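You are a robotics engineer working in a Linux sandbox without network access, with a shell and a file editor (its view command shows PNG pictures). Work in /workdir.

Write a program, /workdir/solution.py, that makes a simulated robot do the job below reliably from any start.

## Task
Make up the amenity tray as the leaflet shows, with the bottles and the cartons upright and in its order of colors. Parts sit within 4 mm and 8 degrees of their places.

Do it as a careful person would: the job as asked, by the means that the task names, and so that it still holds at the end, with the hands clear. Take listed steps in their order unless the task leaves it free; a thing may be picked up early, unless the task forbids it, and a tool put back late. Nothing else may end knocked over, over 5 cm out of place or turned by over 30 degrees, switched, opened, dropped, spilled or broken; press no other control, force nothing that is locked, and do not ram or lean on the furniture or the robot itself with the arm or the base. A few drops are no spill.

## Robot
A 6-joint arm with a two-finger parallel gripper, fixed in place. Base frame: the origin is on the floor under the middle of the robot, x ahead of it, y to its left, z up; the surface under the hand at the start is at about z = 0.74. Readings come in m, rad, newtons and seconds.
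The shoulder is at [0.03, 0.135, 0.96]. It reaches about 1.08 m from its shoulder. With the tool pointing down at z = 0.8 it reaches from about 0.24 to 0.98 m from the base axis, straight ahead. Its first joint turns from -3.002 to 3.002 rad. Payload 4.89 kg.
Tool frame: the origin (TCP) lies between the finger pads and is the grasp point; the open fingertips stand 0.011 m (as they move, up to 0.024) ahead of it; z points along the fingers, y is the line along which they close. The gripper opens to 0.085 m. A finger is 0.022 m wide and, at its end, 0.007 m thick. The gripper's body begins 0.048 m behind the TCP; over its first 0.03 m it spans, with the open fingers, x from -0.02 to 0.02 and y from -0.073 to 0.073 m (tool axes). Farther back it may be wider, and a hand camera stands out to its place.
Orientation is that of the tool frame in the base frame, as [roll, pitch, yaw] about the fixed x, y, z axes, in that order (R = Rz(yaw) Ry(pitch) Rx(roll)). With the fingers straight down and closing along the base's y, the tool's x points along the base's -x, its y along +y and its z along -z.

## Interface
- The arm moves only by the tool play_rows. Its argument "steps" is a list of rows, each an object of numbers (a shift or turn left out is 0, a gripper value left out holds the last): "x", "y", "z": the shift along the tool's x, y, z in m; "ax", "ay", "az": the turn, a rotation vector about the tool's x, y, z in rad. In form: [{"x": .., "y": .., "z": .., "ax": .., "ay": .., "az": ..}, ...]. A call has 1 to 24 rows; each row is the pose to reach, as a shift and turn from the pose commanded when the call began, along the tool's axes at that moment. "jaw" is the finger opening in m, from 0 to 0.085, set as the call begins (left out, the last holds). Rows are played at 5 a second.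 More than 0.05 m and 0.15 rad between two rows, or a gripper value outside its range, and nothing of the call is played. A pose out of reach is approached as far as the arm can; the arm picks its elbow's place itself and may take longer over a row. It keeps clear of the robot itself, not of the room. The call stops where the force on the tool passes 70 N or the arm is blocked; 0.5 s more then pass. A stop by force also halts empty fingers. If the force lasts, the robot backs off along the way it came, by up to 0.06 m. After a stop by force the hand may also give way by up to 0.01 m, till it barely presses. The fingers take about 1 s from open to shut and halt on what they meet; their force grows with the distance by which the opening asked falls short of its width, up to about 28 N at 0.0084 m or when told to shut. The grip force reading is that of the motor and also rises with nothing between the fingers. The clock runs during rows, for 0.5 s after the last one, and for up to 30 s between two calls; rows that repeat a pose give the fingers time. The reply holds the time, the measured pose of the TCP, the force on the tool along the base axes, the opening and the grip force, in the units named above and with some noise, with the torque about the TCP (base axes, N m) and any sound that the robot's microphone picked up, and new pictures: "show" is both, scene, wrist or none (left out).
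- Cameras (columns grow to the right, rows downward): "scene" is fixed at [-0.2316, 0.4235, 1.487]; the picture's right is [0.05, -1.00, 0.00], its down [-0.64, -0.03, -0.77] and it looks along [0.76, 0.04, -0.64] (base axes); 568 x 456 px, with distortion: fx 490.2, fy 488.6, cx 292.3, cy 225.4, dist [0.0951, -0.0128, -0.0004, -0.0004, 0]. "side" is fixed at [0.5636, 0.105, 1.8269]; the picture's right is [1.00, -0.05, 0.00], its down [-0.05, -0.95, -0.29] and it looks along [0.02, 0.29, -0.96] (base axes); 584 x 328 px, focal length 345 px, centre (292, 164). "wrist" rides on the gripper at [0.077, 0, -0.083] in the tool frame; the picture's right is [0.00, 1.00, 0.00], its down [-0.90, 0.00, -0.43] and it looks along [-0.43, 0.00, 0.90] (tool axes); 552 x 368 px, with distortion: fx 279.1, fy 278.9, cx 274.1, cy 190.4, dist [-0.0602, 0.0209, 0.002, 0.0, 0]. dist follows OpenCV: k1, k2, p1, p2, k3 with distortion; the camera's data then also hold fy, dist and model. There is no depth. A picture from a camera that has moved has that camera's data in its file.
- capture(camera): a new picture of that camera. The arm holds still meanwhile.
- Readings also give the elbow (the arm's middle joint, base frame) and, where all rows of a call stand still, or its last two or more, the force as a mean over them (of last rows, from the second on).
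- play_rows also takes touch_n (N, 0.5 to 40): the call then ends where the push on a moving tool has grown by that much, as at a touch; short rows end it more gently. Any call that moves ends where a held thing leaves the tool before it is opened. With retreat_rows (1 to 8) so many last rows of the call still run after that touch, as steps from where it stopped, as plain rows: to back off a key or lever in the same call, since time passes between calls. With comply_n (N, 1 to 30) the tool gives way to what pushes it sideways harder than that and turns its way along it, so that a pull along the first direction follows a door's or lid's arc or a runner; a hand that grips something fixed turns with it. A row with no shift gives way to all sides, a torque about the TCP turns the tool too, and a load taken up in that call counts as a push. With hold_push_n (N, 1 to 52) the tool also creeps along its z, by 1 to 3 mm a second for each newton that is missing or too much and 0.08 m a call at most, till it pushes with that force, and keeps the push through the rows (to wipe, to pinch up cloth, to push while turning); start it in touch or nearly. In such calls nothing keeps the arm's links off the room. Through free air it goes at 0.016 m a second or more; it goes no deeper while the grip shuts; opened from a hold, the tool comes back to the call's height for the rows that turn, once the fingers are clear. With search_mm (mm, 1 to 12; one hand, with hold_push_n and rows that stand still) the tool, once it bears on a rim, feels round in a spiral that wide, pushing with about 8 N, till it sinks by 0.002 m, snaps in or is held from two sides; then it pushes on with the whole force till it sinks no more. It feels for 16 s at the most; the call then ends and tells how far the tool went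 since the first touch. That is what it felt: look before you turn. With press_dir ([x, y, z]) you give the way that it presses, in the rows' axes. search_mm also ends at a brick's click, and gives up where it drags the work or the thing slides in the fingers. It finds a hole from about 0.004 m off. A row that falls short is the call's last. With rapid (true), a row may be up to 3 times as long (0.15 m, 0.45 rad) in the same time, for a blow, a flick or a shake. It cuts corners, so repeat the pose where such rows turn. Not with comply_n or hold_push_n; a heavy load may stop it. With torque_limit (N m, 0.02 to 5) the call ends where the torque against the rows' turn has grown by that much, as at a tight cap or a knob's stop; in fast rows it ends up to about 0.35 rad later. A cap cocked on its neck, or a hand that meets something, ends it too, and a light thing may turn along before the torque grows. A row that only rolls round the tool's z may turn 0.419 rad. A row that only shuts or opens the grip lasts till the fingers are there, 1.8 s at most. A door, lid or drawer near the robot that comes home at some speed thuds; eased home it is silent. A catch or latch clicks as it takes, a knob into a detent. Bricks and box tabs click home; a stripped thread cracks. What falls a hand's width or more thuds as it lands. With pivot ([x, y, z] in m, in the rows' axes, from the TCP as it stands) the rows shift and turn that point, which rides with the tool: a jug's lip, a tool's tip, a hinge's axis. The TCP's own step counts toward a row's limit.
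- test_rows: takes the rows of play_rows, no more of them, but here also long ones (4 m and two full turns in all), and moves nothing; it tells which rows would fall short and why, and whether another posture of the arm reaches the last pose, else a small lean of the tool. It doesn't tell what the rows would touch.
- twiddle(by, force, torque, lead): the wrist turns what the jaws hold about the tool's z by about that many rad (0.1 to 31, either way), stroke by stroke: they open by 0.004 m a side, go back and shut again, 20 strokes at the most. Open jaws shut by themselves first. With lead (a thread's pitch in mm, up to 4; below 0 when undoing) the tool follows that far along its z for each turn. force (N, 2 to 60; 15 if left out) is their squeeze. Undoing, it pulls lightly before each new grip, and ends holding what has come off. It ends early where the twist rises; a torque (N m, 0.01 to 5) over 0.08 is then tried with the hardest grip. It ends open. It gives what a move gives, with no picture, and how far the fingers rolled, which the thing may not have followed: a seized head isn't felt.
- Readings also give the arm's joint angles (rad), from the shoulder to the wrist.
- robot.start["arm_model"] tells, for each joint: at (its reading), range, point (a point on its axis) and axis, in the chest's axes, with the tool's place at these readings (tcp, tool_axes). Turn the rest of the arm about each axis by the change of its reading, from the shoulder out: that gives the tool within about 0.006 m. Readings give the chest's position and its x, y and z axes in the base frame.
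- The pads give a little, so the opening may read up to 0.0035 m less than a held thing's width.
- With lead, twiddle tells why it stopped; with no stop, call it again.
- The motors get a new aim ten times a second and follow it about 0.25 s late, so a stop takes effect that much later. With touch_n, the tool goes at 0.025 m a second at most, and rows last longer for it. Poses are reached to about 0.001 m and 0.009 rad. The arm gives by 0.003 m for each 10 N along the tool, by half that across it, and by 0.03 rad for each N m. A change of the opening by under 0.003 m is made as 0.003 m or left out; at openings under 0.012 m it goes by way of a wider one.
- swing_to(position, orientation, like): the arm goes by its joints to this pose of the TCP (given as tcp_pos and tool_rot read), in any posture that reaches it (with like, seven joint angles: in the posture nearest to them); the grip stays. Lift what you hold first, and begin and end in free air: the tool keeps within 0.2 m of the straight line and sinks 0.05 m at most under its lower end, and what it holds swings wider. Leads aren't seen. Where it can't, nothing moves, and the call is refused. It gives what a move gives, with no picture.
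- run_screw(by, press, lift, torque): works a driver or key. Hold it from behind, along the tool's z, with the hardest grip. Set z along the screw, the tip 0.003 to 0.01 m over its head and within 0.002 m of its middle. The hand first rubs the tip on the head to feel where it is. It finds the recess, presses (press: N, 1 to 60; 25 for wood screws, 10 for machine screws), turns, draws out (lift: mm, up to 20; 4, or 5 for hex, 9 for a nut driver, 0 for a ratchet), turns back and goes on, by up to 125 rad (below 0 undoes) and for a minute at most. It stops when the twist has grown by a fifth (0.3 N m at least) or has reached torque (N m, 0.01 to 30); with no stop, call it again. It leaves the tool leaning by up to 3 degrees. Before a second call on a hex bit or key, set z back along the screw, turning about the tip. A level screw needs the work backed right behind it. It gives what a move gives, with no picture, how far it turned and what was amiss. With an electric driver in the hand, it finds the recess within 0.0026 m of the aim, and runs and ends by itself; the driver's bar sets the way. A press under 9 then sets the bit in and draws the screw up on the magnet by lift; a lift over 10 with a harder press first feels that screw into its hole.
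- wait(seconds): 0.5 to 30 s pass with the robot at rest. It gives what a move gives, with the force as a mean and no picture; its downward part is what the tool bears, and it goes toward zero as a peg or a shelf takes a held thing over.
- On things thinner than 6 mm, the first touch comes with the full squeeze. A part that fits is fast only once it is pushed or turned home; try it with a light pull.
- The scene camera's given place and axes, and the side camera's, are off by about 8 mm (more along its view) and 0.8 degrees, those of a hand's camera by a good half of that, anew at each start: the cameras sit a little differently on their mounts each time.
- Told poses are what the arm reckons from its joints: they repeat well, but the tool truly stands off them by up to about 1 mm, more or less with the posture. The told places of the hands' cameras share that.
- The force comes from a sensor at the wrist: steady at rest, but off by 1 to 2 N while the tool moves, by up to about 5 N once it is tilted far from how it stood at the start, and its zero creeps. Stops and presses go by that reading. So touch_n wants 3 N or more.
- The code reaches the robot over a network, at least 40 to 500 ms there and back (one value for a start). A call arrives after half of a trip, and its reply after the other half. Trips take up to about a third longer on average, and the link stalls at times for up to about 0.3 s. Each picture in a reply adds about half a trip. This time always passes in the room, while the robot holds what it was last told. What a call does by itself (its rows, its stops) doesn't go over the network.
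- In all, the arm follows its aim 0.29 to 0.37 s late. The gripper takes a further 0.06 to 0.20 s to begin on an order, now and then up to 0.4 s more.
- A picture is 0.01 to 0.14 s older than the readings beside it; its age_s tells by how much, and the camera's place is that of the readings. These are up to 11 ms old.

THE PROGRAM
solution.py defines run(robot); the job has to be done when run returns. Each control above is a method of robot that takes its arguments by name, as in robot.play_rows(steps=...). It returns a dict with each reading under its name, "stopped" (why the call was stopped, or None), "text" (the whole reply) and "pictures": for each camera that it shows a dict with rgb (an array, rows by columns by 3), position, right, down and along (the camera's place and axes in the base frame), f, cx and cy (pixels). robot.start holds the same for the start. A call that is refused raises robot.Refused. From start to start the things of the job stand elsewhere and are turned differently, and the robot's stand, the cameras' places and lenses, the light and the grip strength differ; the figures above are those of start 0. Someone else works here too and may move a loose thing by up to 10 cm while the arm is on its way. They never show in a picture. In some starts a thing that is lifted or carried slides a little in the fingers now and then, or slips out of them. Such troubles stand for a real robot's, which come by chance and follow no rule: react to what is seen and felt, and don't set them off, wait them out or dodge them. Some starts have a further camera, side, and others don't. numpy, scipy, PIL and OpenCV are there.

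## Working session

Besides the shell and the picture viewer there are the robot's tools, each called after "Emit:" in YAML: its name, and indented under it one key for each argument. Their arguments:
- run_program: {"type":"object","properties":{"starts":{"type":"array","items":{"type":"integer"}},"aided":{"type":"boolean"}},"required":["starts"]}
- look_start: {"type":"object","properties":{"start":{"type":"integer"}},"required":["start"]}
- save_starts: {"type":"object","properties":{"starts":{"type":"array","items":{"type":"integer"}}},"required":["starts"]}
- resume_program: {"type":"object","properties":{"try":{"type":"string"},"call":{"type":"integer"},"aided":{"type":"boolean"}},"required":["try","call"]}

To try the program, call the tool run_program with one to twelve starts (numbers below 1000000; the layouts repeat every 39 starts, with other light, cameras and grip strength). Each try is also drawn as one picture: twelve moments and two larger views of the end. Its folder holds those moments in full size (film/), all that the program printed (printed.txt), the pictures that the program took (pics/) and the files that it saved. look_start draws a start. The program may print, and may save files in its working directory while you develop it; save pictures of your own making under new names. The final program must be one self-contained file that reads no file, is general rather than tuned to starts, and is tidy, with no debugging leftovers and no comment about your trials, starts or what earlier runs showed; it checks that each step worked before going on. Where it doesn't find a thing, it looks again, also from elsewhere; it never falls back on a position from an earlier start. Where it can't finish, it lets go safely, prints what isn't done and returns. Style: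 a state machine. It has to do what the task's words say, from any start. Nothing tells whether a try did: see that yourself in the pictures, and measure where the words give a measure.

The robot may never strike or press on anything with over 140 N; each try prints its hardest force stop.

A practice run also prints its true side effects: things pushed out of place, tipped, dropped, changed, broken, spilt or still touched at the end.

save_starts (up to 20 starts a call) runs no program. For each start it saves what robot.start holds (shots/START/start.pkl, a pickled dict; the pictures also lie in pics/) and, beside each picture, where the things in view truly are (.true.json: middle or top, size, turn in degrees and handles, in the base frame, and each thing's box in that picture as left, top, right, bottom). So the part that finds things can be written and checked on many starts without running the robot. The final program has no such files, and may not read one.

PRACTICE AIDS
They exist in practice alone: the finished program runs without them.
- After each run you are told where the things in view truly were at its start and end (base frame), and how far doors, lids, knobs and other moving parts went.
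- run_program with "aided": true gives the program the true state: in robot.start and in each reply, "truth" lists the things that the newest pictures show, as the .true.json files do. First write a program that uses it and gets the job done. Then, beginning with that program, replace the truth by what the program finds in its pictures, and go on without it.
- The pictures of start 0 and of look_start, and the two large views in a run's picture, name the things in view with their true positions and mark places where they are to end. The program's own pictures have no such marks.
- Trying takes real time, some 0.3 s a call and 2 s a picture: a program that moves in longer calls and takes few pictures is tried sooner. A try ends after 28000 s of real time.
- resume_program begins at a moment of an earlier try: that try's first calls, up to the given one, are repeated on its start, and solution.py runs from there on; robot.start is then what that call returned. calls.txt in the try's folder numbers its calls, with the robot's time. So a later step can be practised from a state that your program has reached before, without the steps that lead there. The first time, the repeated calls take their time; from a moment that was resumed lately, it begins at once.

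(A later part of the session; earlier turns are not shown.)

```bash
cd /workdir && ls && wc -l src/* && cat build.sh && cat dev.py
```

```text
__pycache__
base0.py
build.sh
cal12.pkl
cal12b.pkl
cal12c.pkl
cal12d.pkl
col.py
col2.py
col3.py
collect.py
colors.pkl
dev.py
exp1.py
exp2.py
lab.py
labels.pkl
m0.py
m1.py
m2.py
m3.py
m4.py
m5.py
mont.py
pics
plans.pkl
plot.py
runs
shots
solution.py
src
start0
sv.py
t_cls.py
t_find.py
t_find2.py
t_leaf.py
t_tray.py
t_world.py
trays.pkl
tru.py
v
  152 src/a_geometry.py
  100 src/b_edges.py
  101 src/c_kit.py
   39 src/d0_color.py
  152 src/d_view.py
  116 src/e_tray.py
  118 src/f_find.py
  164 src/g_arm.py
  196 src/h_world.py
  225 src/i_plan.py
  327 src/j_job.py
 1690 total
#!/bin/bash
# ./build.sh [extra files]: no args = final program
cd /workdir; cat src/*.py "$@" > solution.py; python -m py_compile solution.py && wc -l solution.py


# ======== development wrapper (not part of the final program) ========
import pickle, time, traceback, os, resource
cv2.setNumThreads(1)
np.set_printoptions(precision=2, suppress=True, linewidth=200)
_LOG = []
def LOG(*a):
    _LOG.append(' '.join(str(x) for x in a))
    with open('log.txt', 'a') as f: f.write(_LOG[-1] + '\n')
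def MD(d): return np.r_[d[:3] / MM, d[3:] / DEG].round(1)
class Rec:
    def __init__(s, r):
        s.r, s.start, s.Refused, s.calls, s.t, s.pics = r, r.start, r.Refused, [], 0, 0
    def __getattr__(s, n):
        def call(**k):
            try: out = getattr(s.r, n)(**k)
            except s.Refused as e:
                LOG('  REFUSED', n, e); s.calls.append((n, k, None)); raise
            s.t = out.get('t', s.t)
            s.calls.append((n, k, {**out, 'pictures': {c: {a: b for a, b in p.items() if a != 'rgb'} for c, p in out.get('pictures', {}).items()}}))
            if out.get('stopped'): LOG('  STOP', len(s.calls), out['stopped'].split(';')[0][11:].replace('the force on the tool changed by as much as was asked','touch'), np.array(out['wrist_force']))
            if 'ound' in out['text'] or 'hear' in out['text']: LOG('  SOUND', len(s.calls), [l for l in out['text'].split('\n') if 'ound' in l or 'hear' in l])
            return out
        return call
def _state(name):
    f = getattr(Job, name)
    def g(s):
        r, W = s.arm.robot, s.world; ih = s.in_hand; c0 = len(r.calls); known = W.known(); tr = W.tray.T; p0 = s.part and s.part.T
        try: nx = f(s)
        except NoWay as e:
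            LOG(f'{c0} t{r.t:.0f} {name} NOWAY {e}'); raise
        x = ''
        rel = lambda T: MD(difference(inverse(W.tray.T) @ T, np.eye(4)))
        if name == 'plan' and nx.__name__ == 'approach': x = f'{s.part.name} at {rel(s.part.T)} w{s.grip.width*1e3:.0f} c{s.grip.cost:.1f} tilt{np.arccos(min(1,-s.aim[2,2]))/DEG:.0f}' + ('' if s.lay_by is None else f' via {rel(s.lay_by)}')
        if name == 'approach' and s.part.T is not None: x = f'moved {MD(difference(s.part.T,p0))}'
        if name == 'grasp': x = f'gap {s.arm.gap*1e3:.1f} jaw {s.arm.jaw*1e3:.1f} F {[c[2]["grip_force"] for c in r.calls[-2:] if c[2] and "grip_force" in c[2]]} f {s.arm.force}'
        if name == 'line_up' and s.in_hand is not None: x = f'gap {s.arm.gap*1e3:.1f} inhand {MD(difference(s.in_hand, ih))} tray {MD(difference(W.tray.T, tr))[[0,1,5]]}'
        if name == 'set_down': x = f'off {MD(difference(s.arm.tool, s.aim))} f {s.arm.force}'
        if name == 'check' and s.part.T is not None:
            G = W.goal(s.seat) if s.lay_by is None else s.lay_by
            if G is not None: x = f'misfit {MD(difference(aligned(s.part.shape, s.part.T, G), G))}'
        if name == 'search': x = f'{s.part.name} #{s.part.searches} ' + ('none' if s.part.T is None else f'{rel(s.part.T)}' + ('' if s.part.last is None else f' moved {norm((s.part.T-s.part.last)[:3,3])/MM:.1f}'))
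        lost = [p.name for p in known if p.T is None and not (name == 'grasp' and s.in_hand is not None)]
        x += ' ' + ' '.join(_NOTE) if _NOTE and name != 'survey' else ''; _NOTE.clear()
        if lost: x += f' LOST {lost}'
        if x or name not in ('choose', 'lift', 'release', 'carry'): LOG(f'{c0} t{r.t:.0f} {name}>{nx and nx.__name__} {x}')
        _SNAP.append(dict(name=name, c0=c0, c1=len(r.calls), parts=[p.T for p in W.parts], tray=W.tray.T, room=W.room, leaflet=[(x.T, x.half) for x in W.leaflet], part=s.part and W.parts.index(s.part), seat=s.seat and W.seats.index(s.seat), in_hand=s.in_hand, ih0=ih, aim=s.aim, lay_by=s.lay_by, mount=s.arm.mount, balance=s.arm.balance, tool=s.arm.tool, width=s.grip and s.grip.width))
        return nx
    g.__name__ = name; setattr(Job, name, g)
_SNAP = []
_fih = fit_in_hand
def fit_in_hand(*a):
    r = _fih(*a); _NOTE.append(f'q{r[1]:.2f}'); return r
_NOTE = []
_refit = World.refit
def _rf(s, thing, view, hiding=()):
    T = thing.T; ok = _refit(s, thing, view, hiding)
    if hiding and thing is not s.tray: _NOTE.append(f'holder {MD(difference(thing.T, T))[[0,1,5]]}')
    if not ok: _NOTE.append(f'REFITFAIL {thing.name}')
    return ok
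World.refit = _rf
_judge = World.judge
def _jd(s, *a):
    r = _judge(s, *a)
    if r[1] > .3: _NOTE.append(f'{r[1]:.2f}')
    return r
World.judge = _jd
for _n in 'find_tray read_leaflet survey choose search plan approach grasp lift carry line_up set_down release check recover inspect finish'.split():
    if hasattr(Job, _n): _state(_n)
def run(robot):
    r = Rec(robot); t0 = time.time()
    try: Job(r).run()
    except Exception: LOG(traceback.format_exc()); print(traceback.format_exc()[-600:])
    finally:
        pickle.dump((r.start, r.calls, _SNAP), open('rec.pkl', 'wb'))
        LOG(f'END t{r.t:.0f} calls {len(r.calls)} real {time.time()-t0:.0f} cpu {time.process_time():.0f} mem {resource.getrusage(0).ru_maxrss//1024}')
```

```bash
cd /workdir && cat src/j_job.py
```

```text
# --------------------------------------------------------------------------------------
# The job, as a state machine: each state is a method that returns the next state
# --------------------------------------------------------------------------------------

# Looks: x and y of the target (mm), the camera's heading and pitch (degrees), its distance (m).
TRAY_LOOKS = [(0, 0, 90, 20, 0.27), (0, 0, 135, -10, 0.24), (10, 0, 200, 40, 0.25),
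              (0, 10, 90, 50, 0.25), (-10, 0, -30, 30, 0.25), (0, 0, 30, 0, 0.23)]
LEAFLET_LOOKS = [(100, 260, 90, 52, 0.27), (60, 260, 70, 45, 0.3), (150, 260, 110, 40, 0.3), (-80, 260, 90, 50, 0.33)]
BOARD_LOOKS = [(340, 60, 0, 20, 0.35), (370, 90, 90, 10, 0.35), (350, -60, 90, 20, 0.33), (360, 20, 170, 20, 0.33),
               (-350, 60, 180, 20, 0.35), (-370, 90, 90, 10, 0.35), (-350, -70, 90, 20, 0.33), (-370, 0, 10, 20, 0.33)]
DESK_LOOKS = [(x, y, heading, 20, 0.45) for x, y, heading in (
    (480, 260, 60), (560, 60, 0), (500, -220, 20), (300, -240, 90), (0, -260, 90), (-300, -240, 90),
    (-500, -220, 160), (-560, 60, 180), (-480, 260, 120), (-250, 120, 90), (0, 80, 90), (280, 160, 90))]
CLOSE_LOOKS = [(0, 0, 150, 35, 0.28), (0, 0, 90, 10, 0.3), (0, 0, 30, 35, 0.28)]
WIDE_LOOKS = [(0, 0, -10, 20, 0.4), (0, 0, 90, 45, 0.36), (0, 0, 90, -10, 0.26), (0, 0, 190, 20, 0.4)]
SEARCHES = [(CLOSE_LOOKS, True), (WIDE_LOOKS, True), (DESK_LOOKS, False),
            (CLOSE_LOOKS + WIDE_LOOKS, True), (BOARD_LOOKS + TRAY_LOOKS, False)]
FINAL_LOOKS = [(50, 0, 130, 35, 0.3), (0, 0, 90, 5, 0.32), (-50, 0, 50, 35, 0.3)]

PARKING = np.array([0, -0.15, 0.3])
ATTEMPTS = 12
TRIES = 5
TOUCH = 5.0
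SLOW = 0.06
SQUEEZE = {CARTON: 0.003, COVER: 0.004, BOTTLE: 0.005, SOAP: 0.004}


class Job:
    def __init__(self, robot):
        self.arm, self.world = Arm(robot), World()
        self.planner = Planner(self.world, self.arm.kinematics)
        self.views = []
        self.seat = self.part = self.grip = self.lay_by = None
        self.in_hand = None  # the held part's pose in the tool frame
        self.aim = None  # the tool pose at which the part is to be taken or let go
        self.mishaps = self.inspections = self.tries = 0

    def run(self):
        state = self.find_tray
        while state:
            try:
                state = state()
            except (NoWay, self.arm.robot.Refused):
                self.mishaps += 1
                state = self.recover if self.mishaps < 30 else self.finish

    # ---- moving and looking

    def load(self):
        """Balls that fill out the hand and what it holds."""
        balls = hand_balls(round(min(self.arm.gap, WIDE), 3))
        if self.in_hand is None:
            return balls
        return np.vstack([balls, np.pad(apply(self.in_hand, self.part.shape.hull), ((0, 0), (0, 1)))])

    def go(self, *stations, speed):
        if not self.arm.move(*stations, speed=speed):
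            raise NoWay(self.arm.stopped)

    def travel(self, goal):
        """Goes to the goal over the parts, and slowly where that leads down among them."""
        stations = self.planner.route(self.arm.tool, goal, self.load())
        speeds = [0.22 if self.in_hand is None else 0.15] * len(stations)
        if self.planner.room(goal, self.load(), self.planner.airspace()) < 0:
            speeds[-1] = SLOW
        self.go(*stations, speed=speeds)

    def look_at(self, target, heading, pitch, distance):
        self.travel(self.planner.viewpoint(self.arm.camera, target, heading, pitch, distance))
        if self.arm.jaw < WIDE:
            self.arm.set_jaw(WIDE)
        return self.arm.picture()

    def looks(self, looks, centre=None):
        """The views of those looks that can be taken. They are about the tray or another centre."""
        for x, y, heading, pitch, distance in looks:
            room = self.world.room
            middle = self.world.tray.T[:3, 3] + EZ * LINER * MM if centre is None else centre
            try:
                yield self.look_at(middle + rotate(room, np.array([x, y, 0]) * MM),
                                   heading * DEG + turn_of(room)[2], pitch * DEG, distance)
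            except NoWay:
                continue

    def is_holding(self):
        return self.arm.gap > self.arm.jaw + 0.0003 and abs(self.arm.gap - self.grip.width + 0.001) < 0.005

    # ---- states

    def find_tray(self):
        """Finds the tray with a fixed camera, then measures it with the hand camera."""
        arm, world = self.arm, self.world
        world.room, share = max(map(find_tray, arm.fixed_views() + [arm.picture()]), key=lambda found: found[1])
        if share < 0.36:
            raise NoWay("no tray in sight")
        world.tray.T, world.leaflet, self.views = world.room, [LEAFLET_ZONE.at(world.room)], []
        for view in self.looks(TRAY_LOOKS):
            guess = world.tray.T if self.views else find_tray(view)[0]
            self.views.append(view)
            world.tray.T, arm.mount, share = calibrate(self.views, guess, arm.mount)
        if len(self.views) < 3 or share < LIKELY:
            arm.mount = np.eye(4)
            raise NoWay("tray not measured")
        world.room, arm.balance = world.tray.T, white_balance(self.views, world.tray.T)
        for view in self.views:
            view.balance = arm.balance
        return self.read_leaflet

    def read_leaflet(self):
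        holes = [(STAND_POCKET[0] + x, STAND_POCKET[1]) for x in HOLES]
        for view in self.looks(LEAFLET_LOOKS):
            plan, share = find_plan(view, self.world.room)
            orders = read_order(view, plan, holes, BOTTLE_COLORS), read_order(view, plan, CARTON_POCKETS, CARTON_COLORS)
            if share > SURE and all(orders):
                self.world.leaflet = [solid.at(plan) for solid in LEAFLET]
                self.world.seats = leaflet_steps(*orders)
                return self.survey
        raise NoWay("leaflet not read")

    def survey(self):
        views, self.views = self.views + list(self.looks(BOARD_LOOKS)), []
        for enough, part in itertools.product((SURE, LIKELY), self.world.parts):
            if part.T is None:
                self.world.locate(part, views, enough)
        return self.choose

    def choose(self):
        """Takes up the leaflet's first step that isn't done, once all parts are accounted for."""
        world = self.world
        for part in world.parts:
            if part.T is None and part.searches < len(SEARCHES):
                self.part = part
                return self.search
        for seat in world.seats:
            goal, spare = world.goal(seat), list(filter(seat.takes, world.loose()))
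            if spare and goal is not None and not world.occupant(seat) and seat.attempts < ATTEMPTS:
                seat.attempts += 1
                self.seat, self.part = seat, min(spare, key=lambda part: norm((part.T - goal)[:3, 3]) - part.T[2, 2])
                return self.plan
        return self.inspect

    def search(self):
        """Looks for a lost part: first about where it was, then over the whole desk."""
        world, part = self.world, self.part
        looks, nearby = SEARCHES[part.searches]
        part.searches += 1
        if nearby and part.last is None:
            return self.choose
        views = list(self.looks(looks, world.ground(part.last[:3, 3]) + EZ * 0.02 if nearby else None))
        world.review(world.known(), views)
        for other in world.parts:
            if other.T is None:
                world.locate(other, views, SURE)
        for askew in (False, True):
            if part.T is None and part.searches > 1:
                world.locate(part, views, LIKELY, askew)
        return self.choose

    def plan(self):
        """Plans the part's next move. A neighbor that leaves no room for it is set aside first."""
        part, move = self.part, self.planner.transfer(self.part, self.seat)
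        if move is None:
            for self.part in self.planner.hindrances(part, self.seat):
                move = self.planner.transfer(self.part, None)
                if move:
                    break
        if move is None:
            self.seat.attempts += 3
            part.lose()
            return self.choose
        self.grip, self.aim, self.lay_by = move
        return self.approach

    def approach(self):
        """Makes sure from above, and again from close by, that all still stands as planned."""
        arm, world, part = self.arm, self.world, self.part
        view = self.look_at(part.T[:3, 3], heading_of(self.aim), 15 * DEG, 0.28)
        for close in (False, True):
            if close:
                arm.set_jaw(self.planner.opening(part, self.aim, self.grip.width))
                self.travel(backed(self.aim, STANDOFF))
                view = arm.picture()
            loose, planned = world.loose(), part.T
            world.review(loose, [view])
            if any(other.T is None for other in loose):
                return self.choose
            world.refit(part, view)
            self.aim = part.T @ inverse(planned) @ self.aim
        return self.grasp

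    def grasp(self):
        arm, part = self.arm, self.part
        opening, place = arm.jaw, part.T
        part.lose()
        if not arm.move(self.aim, speed=0.025, touch_n=TOUCH):
            arm.move(backed(arm.tool, 0.002), speed=0.02)
        if norm((arm.tool - self.aim)[:3, 3]) < 0.005:
            arm.set_jaw(self.grip.width - SQUEEZE.get(part.shape, 0.006))
            if self.is_holding():
                self.in_hand, self.tries = inverse(arm.tool) @ place, 0
                return self.lift
            arm.set_jaw(opening)
        self.go(backed(self.aim, STANDOFF), speed=SLOW)
        return self.choose

    def lift(self):
        self.go(shifted(self.arm.tool, EZ * LIFT), speed=SLOW)
        return self.carry if self.is_holding() else self.recover

    def carry(self):
        """Brings the part over its place, or over a free spot if it now lies wrong for that."""
        world, part, grip = self.world, self.part, Grip(inverse(self.in_hand), self.grip.width)
        place = (world.goal(self.seat), world.holder(self.seat)) if self.lay_by is None else (self.lay_by, None)
        _, self.aim = self.planner.put_down(part, grip, [place])
        if self.aim is None or self.tries >= TRIES:
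            places = [(T, None) for T in self.planner.lay_bys(part, self.arm.tool[:3, 3])]
            self.lay_by, self.aim = self.planner.put_down(part, grip, places)
        if self.aim is None:
            raise NoWay("nowhere to put it")
        self.travel(shifted(self.aim, EZ * (self.seat.depth + 0.04 if self.lay_by is None else LIFT)))
        return self.line_up

    def line_up(self):
        """Measures the held part and its place in one picture, and corrects the aim."""
        arm, world, part = self.arm, self.world, self.part
        view = arm.picture()
        if not self.is_holding():
            return self.recover
        self.tries += 1
        expected, goal = arm.tool @ self.in_hand, self.aim @ self.in_hand
        T, share = fit_in_hand(part, expected, arm.tool, view)
        if share > 0.3:
            self.in_hand = inverse(arm.tool) @ T
        if self.lay_by is None:
            holder = world.holder(self.seat)
            goal = inverse(holder.T) @ goal
            if not all(world.refit(thing, view, part.shape.at(T)) for thing in dict.fromkeys((world.tray, holder))):
                return self.carry
            goal = holder.T @ goal
        self.aim = goal @ inverse(self.in_hand)
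        slid, swung = misfit(part.shape, arm.tool @ self.in_hand, expected)
        return self.carry if (slid > 0.0025 or swung > 3 * DEG) and self.tries < TRIES else self.set_down

    def set_down(self):
        """Lowers the part till it stands. If it catches on the mouth of its seat, it is lined up anew."""
        arm = self.arm
        depth = self.seat.depth if self.lay_by is None else 0.0
        self.go(shifted(self.aim, EZ * (depth + 0.012)), speed=SLOW)
        arm.move(shifted(self.aim, -EZ * (0.0005 if depth else 0.002)), speed=0.012, touch_n=TOUCH)
        if not self.is_holding():
            return self.recover
        if depth and arm.tool[2, 3] - self.aim[2, 3] > depth - 0.0035:
            self.go(shifted(arm.tool, EZ * 0.01), speed=0.025)
            return self.carry
        return self.release

    def release(self):
        arm, part = self.arm, self.part
        arm.set_jaw(self.planner.opening(part, arm.tool, self.grip.width))
        part.T, self.in_hand = arm.tool @ self.in_hand, None
        self.go(backed(arm.tool, STANDOFF), speed=SLOW)
        return self.check

    def check(self):
        """Sees whether the part stands where it was to go."""
        world, part = self.world, self.part
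        view = self.look_at(part.T[:3, 3], heading_of(self.arm.tool), 18 * DEG, 0.22)
        if self.lay_by is None:
            world.refit(world.tray, view)
        goal = aligned(part.shape, world.goal(self.seat) if self.lay_by is None else self.lay_by, part.T)
        part.T, share = max((fit(part.shape, T, [view], world.blockers(part), prior=stiffness((2, 2, 0.7), (1, 1, 3)))
                             for T in (goal, part.T)), key=lambda found: found[1])
        distance, angle = misfit(part.shape, part.T, goal)
        if share > LIKELY and distance < 0.0025 and angle < 4 * DEG:
            part.T = goal
            world.refit(part, view)
        else:
            part.lose()
        return self.choose

    def recover(self):
        """Goes on after a move that was stopped or not possible, with or without the part."""
        arm = self.arm
        arm.wait(1.5)
        if self.in_hand is not None and not self.is_holding():
            self.part.last, self.in_hand = arm.tool @ self.in_hand, None
        higher = shifted(arm.tool, EZ * LIFT)
        if higher[2, 3] < BOARD_HEIGHT + 0.2 and arm.kinematics.solve(higher)[0] > 0:
            arm.move(higher, speed=SLOW)
        if self.in_hand is not None:
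            self.tries += 1
            return self.carry
        return self.choose if self.world.seats else self.find_tray

    def inspect(self):
        """Looks the tray over from three sides; what isn't as it should be is taken up again."""
        seated = self.world.seated()
        self.world.review(seated, list(self.looks(FINAL_LOOKS)))
        self.inspections += 1
        return self.choose if self.world.seated() != seated and self.inspections < 4 else self.finish

    def finish(self):
        """Leaves the hand empty and clear, and tells what isn't done."""
        arm, world = self.arm, self.world
        if self.in_hand is not None:
            drop = apply(arm.tool, self.load()[:, :3])[:, 2].min() - BOARD_HEIGHT + 0.012
            arm.move(shifted(arm.tool, -EZ * drop), speed=0.02, touch_n=TOUCH)
            arm.set_jaw(self.grip.width + 0.008)
            arm.move(backed(arm.tool, STANDOFF), speed=SLOW)
            self.in_hand = None
        if world.tray.T is not None:
            with contextlib.suppress(NoWay):
                self.travel(tool_pose(apply(world.room, PARKING), heading_of(arm.tool)))
        missing = [next(filter(seat.takes, world.parts)).name for seat in world.seats if not world.occupant(seat)]
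        if not world.seats:
            print("Not done: the tray or its leaflet could not be made out.")
        elif missing:
            print("Not done, as these are not in their places: " + ", ".join(missing) + ".")
        else:
            print("The tray is made up as the leaflet shows.")
        return None


def run(robot):
    Job(robot).run()
```

```bash
cd /workdir && cat src/i_plan.py
```

```text
# --------------------------------------------------------------------------------------
# Choosing grasps and free ways
# --------------------------------------------------------------------------------------

STANDOFF = 0.05
LIFT = 0.03
BITES = (8, 11, 14, 19, 25)

# The faces that the fingers may take: the turn that brings them across y, their distance,
# their x and z ranges, and the (x, z, cost) of each point that the hand may aim at.
ACROSS_Y, ACROSS_X, ACROSS_Z = np.eye(4), turn(EZ * np.pi / 2), turn(EX * np.pi / 2)
FACES = {
    STAND: [(ACROSS_Y, 46, (-86, 86), (-16, 16), [(0, 0, 0), (-42, 0, 3), (42, 0, 3), (-70, 0, 7), (70, 0, 7)]),
            (ACROSS_Z, 32, (-86, 86), (-23, 23), [(0, 0, 1), (-70, 0, 7), (70, 0, 7)])],
    SAUCER: [(ACROSS_Y, 56, (-42, 42), (-9, 9), [(0, 0, 0), (-26, 0, 1.5), (26, 0, 1.5)]),
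             (ACROSS_Z, 18, (-42, 42), (-28, 28), [(0, 0, 2), (-26, 0, 2), (26, 0, 2)])],
    SOAP: [(ACROSS_Y, 36, (-31, 31), (-11, 11), [(0, 0, 0), (-16, 0, 1.5), (16, 0, 1.5)]),
           (ACROSS_X, 62, (-18, 18), (-11, 11), [(0, 0, 1)])],
    CARTON: [(ACROSS_Y, 20, (-22, 22), (-33, 33), [(0, 12, 0), (0, -12, 0.5)]),
             (ACROSS_X, 44, (-10, 10), (-33, 33), [(0, 16, 1), (0, -16, 1.5)])],
    BOTTLE: [(ACROSS_Y, 32, (-4, 4), (-42, 21), [(0, 10, 0), (0, -8, 0), (0, -28, 0.5)]),
             (ACROSS_Y, 21.6, (-4, 4), (30, 44.5), [(0, 38, 2)])],
    GLASS: [(ACROSS_Y, 54, (-4, 4), (-40, 40), [(0, 22, 0)]),
            (ACROSS_Y, 52, (-4, 4), (-40, 20), [(0, 0, 0.5), (0, -22, 0.5)])],
    COVER: [(ACROSS_Y, 59.5, (-4, 4), (-6.5, 6.5), [(0, 0, 0)])],
}


class NoWay(Exception):
    """No free way leads to a pose, or a move was stopped."""


class Grip:
    """The tool's pose in a part's frame, with the hand's outline shut and a little open."""

    def __init__(self, T, width, cost=0.0):
        self.T, self.width, self.cost = T, width, cost
        self.balls = np.vstack([hand_balls(width), hand_balls(width + 0.006)])


@functools.lru_cache(None)
def grips_of(shape):
    grips = {}
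    for across, width, xs, zs, aims in FACES[shape]:
        face, tip = box(xs, (-1, 1), zs), fingertip(width * MM)
        for (x, z, cost), pitch, bite in itertools.product(aims, range(-180, 180, 15), BITES):
            aim, axes = np.array([x, 0, z]) * MM, turn(EY * pitch * DEG) @ DOWN
            way = axes[:3, 2]
            ahead = face.entry(aim - way, aim) - 1 + bite * MM
            grip = Grip(across @ shifted(axes, aim + way * (ahead - tip)), width * MM, cost + 12 / bite)
            balls = hand_balls(grip.width + 0.004)
            if gap_to(shape.solids, apply(grip.T, balls[:, :3]), balls[:, 3]) > 0.001:
                grips.setdefault(tuple(np.round(grip.T, 4).flat), grip)
    return list(grips.values())


def spun(shape, T):
    """Poses that look the same as T. A round part gets a level y axis in one of them."""
    if not shape.is_round:
        return T @ turn(np.array([[0], [np.pi]]) * EZ)
    if abs(T[2, 2]) < np.cos(3 * DEG):
        T = aligned(shape, T, turn(EY * np.pi / 2))
    return T @ turn(np.arange(0, 360, 15)[:, None] * DEG * EZ)


def shortfall(value, wanted):
    return np.maximum(1 - value / wanted, 0) ** 2


class Planner:
    """Finds tool poses and ways that are within reach and clear of everything known."""

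    def __init__(self, world, kinematics):
        self.world, self.kinematics = world, kinematics

    def room(self, tools, balls, solids):
        """The least gap between the solids and the hand or arm; negative out of reach."""
        spare, _, arm = self.kinematics.solve(tools)
        gap = np.minimum(gap_to(solids, apply(tools, balls[..., :3]), balls[..., 3]), gap_to(solids, arm, 0.075))
        return np.where(spare < 0, -1.0, gap)

    def holds(self, part, T, grips, holder=None):
        """For each grip the best tool pose on the part at pose T, and its cost."""
        tools = spun(part.shape, T)[:, None] @ np.array([grip.T for grip in grips])
        tilt, roll = np.arccos(np.clip(-tools[..., 2, 2], -1, 1)), np.abs(tools[..., 2, 1])
        spare = np.min([self.kinematics.solve(poses)[0]
                        for poses in (tools, backed(tools, STANDOFF), shifted(tools, EZ * LIFT))], 0)
        costs = np.full(tilt.shape, np.inf)
        spins, kinds = np.nonzero((tilt < 63 * DEG) & (roll < 0.6) & (spare > 0))
        if len(spins):
            balls = np.array([grips[k].balls for k in kinds])
            tops = self.world.tops() + (holder.shape.at(holder.T) if holder else [])
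            under = self.room(tools[spins, kinds], balls, tops)
            beside = self.room(tools[spins, kinds], balls, self.world.obstacles(part, holder))
            tight = 2 * shortfall(under, 0.004) + 5 * shortfall(beside, 0.012) + shortfall(beside, ROOMY)
            costs[spins, kinds] = np.where((under > 0.0014) & (beside > 0.001), tight, np.inf)
        costs += (tilt / (30 * DEG)) ** 2 + tilt + (roll / 0.2) ** 2 + shortfall(np.abs(spare), 0.04)
        best = costs.argmin(0), np.arange(len(grips))
        return tools[best], costs[best]

    def lay_bys(self, part, near):
        """The resting poses of a part on a free spot of the desk, the upright ones first."""
        spots = apply(self.world.room, lattice(range(-450, 451, 50), (-230, -270), [-10]) * MM)
        clear = np.min([solid.distance(spots) for solid in self.world.obstacles(part)], 0)
        radius = norm((spots - self.kinematics.base)[:, :2])
        spot = spots[np.argmin(30 * shortfall(clear, 0.17) + 30 * shortfall(radius, 0.56) + norm(spots - near))]
        turns = pose(axes=self.world.room[:3, :3]) @ resting_turns(part.shape)
        return shifted(turns, spot + part.shape.depth(turns)[:, None] * EZ)

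    def transfer(self, part, seat):
        """The next move of a part towards its seat, or without a seat to a free spot.

        Gives the grip, the tool pose that takes it, and the lay-by pose where the part has to be
        set down first (None if it goes straight to the seat); or None if nothing works.
        """
        grips = grips_of(part.shape)
        effort = np.array([grip.cost for grip in grips]) + 9
        tools, pick = self.holds(part, part.T, grips)
        if np.isinf(pick.min()):
            return None
        if seat:
            goal, holder = self.world.goal(seat), self.world.holder(seat)
            if gap_to(self.world.obstacles(part, holder), apply(goal, part.shape.hull)) < 0:
                return None
            put = self.holds(part, goal, grips, holder)[1]
            direct = pick + effort + put
            if direct.min() < 21:
                return grips[direct.argmin()], tools[direct.argmin()], None
        stops = list(self.lay_bys(part, part.T[:3, 3]))
        at_stop = [self.holds(part, T, grips)[1] for T in stops]
        if seat:
            to_go = np.array([np.inf] * len(stops) + [0])
            stops, at_stop = stops + [None], at_stop + [put]
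        else:
            to_go = np.array([10 * (1 - T[2, 2]) for T in stops])
        for _ in range(3):
            onward = at_stop + to_go[:, None] + effort
            to_go = np.minimum(to_go, (at_stop + onward.min(0)).min(1))
        stop, k = np.unravel_index((onward + pick).argmin(), onward.shape)
        return (grips[k], tools[k], stops[stop]) if np.isfinite(onward[stop, k] + pick[k]) else None

    def hindrances(self, part, seat):
        """The loose parts next to a part or its seat, those most in the way first."""
        hull = apply(np.array([part.T, self.world.goal(seat)]), part.shape.hull).reshape(-1, 3)
        ranks = {}
        for other in self.world.loose():
            gap = other.shape.distance(apply(inverse(other.T), hull)).min()
            if other is not part and gap < 0.07:
                T, other.T = other.T, None
                ranks[other] = self.transfer(part, seat) is None, gap
                other.T = T
        return sorted(ranks, key=ranks.get)

    def put_down(self, part, grip, places):
        """The best of these (pose, holder) pairs for a held part, and the tool pose there."""
        for rise in (0, 0.002, 0.004):
            holds = [self.holds(part, shifted(T, EZ * rise), [grip], holder) for T, holder in places]
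            costs = [cost[0] - 5 * T[2, 2] for (T, _), (_, cost) in zip(places, holds)]
            if np.isfinite(min(costs)):
                return places[np.argmin(costs)][0], holds[np.argmin(costs)][0][0]
        return None, None

    def opening(self, part, tool, width):
        """A jaw opening that leaves the fingers room on both of their sides."""
        obstacles, snug = self.world.obstacles(part), width + 0.006
        beside = self.room(tool, hand_balls(snug), obstacles)
        for margin in (0.009, 0.007, 0.005, 0.004):
            balls = hand_balls(width + 2 * margin)
            if (self.room(tool, balls, obstacles) > min(0.7 * margin, beside)
                    and self.room(tool, balls, self.world.tops()) > 0.0015):
                return width + 2 * margin
        return snug

    def airspace(self):
        """What a hand has to clear on its way, wherever the loose parts may stand by then."""
        return self.world.obstacles() + [PARTS_LAYER.at(self.world.room)]

    def is_free(self, start, goal, balls, solids):
        gaps = self.room(self.kinematics.way(start, goal), balls, solids)
        return gaps[-1] > -1 and gaps.min() > min(gaps[0], gaps[-1], 0.012) - 0.001

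    def ways_up(self, tool, balls):
        """Poses in the free air that the tool can go straight to, the nearest first."""
        need = max(BOARD_HEIGHT + 0.12 - (apply(tool, balls[:, :3])[:, 2] - balls[:, 3]).min(), 0)
        inward = unit((self.kinematics.base - tool[:3, 3]) * (1, 1, 0))
        steps = lattice((0, 0.03, 0.07, 0.13), (0, 0.02, 0.05, 0.09, 0.14, 0.2, -0.06, -0.13))
        tops = shifted(tool, (need + steps[:, :1]) * EZ + steps[:, 1:] * inward)[np.argsort(norm(steps))]
        solids = self.world.tops() + self.world.obstacles()
        for top in tops[self.room(tops, balls, self.airspace()) > 0.012]:
            if self.is_free(tool, top, balls, solids):
                yield top

    def route(self, start, goal, balls):
        """The stations of a free way to the goal."""
        airspace = self.airspace()
        if self.room(self.kinematics.way(start, goal), balls, airspace).min() > 0.005:
            return [goal]
        if norm((goal - start)[:2, 3]) < 0.06 and self.is_free(
                start, goal, balls, self.world.tops() + self.world.obstacles()):
            return [goal]
        for count in (1, 4, 16):
            ends = [list(itertools.islice(self.ways_up(tool, balls), count)) for tool in (start, goal)]
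            for a, b in itertools.product(*ends):
                if self.room(self.kinematics.way(a, b), balls, airspace).min() > 0.005:
                    return [a, b, goal]
        raise NoWay("no free way")

    def viewpoint(self, camera, target, heading, pitch, distance):
        """A free tool pose whose camera looks at the target about as asked.

        The camera stands on the side opposite to `heading`; `pitch` is its angle from plumb.
        """
        options = lattice((0, -20, 20, -45, 45, -90, 90, 180), (0, 8, 16, 24, 32, 40, -15, -30), (1, 1.15, 0.88, 1.3, 1.6))
        headings = heading + options[:, 0] * DEG
        outward = unit((target - self.kinematics.base) * (1, 1, 0))
        ahead = np.stack([np.cos(headings), np.sin(headings), 0 * headings], -1)
        leans = np.cross(ahead * (pitch - 18 * DEG) + outward * options[:, 1:2] * DEG, EZ)
        tools = tool_pose(target, headings, leans) @ pose(-apply(camera, unit((0, -0.13, 1)) * distance * options[:, 2:]))
        costs = np.abs(options - (0, 0, 1)) @ (0.5, 1, 80)
        costs[self.room(tools, hand_balls(WIDE), self.airspace()) < 0.013] = np.inf
        if np.isinf(costs.min()):
            raise NoWay("no free viewpoint")
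        return tools[costs.argmin()]
```

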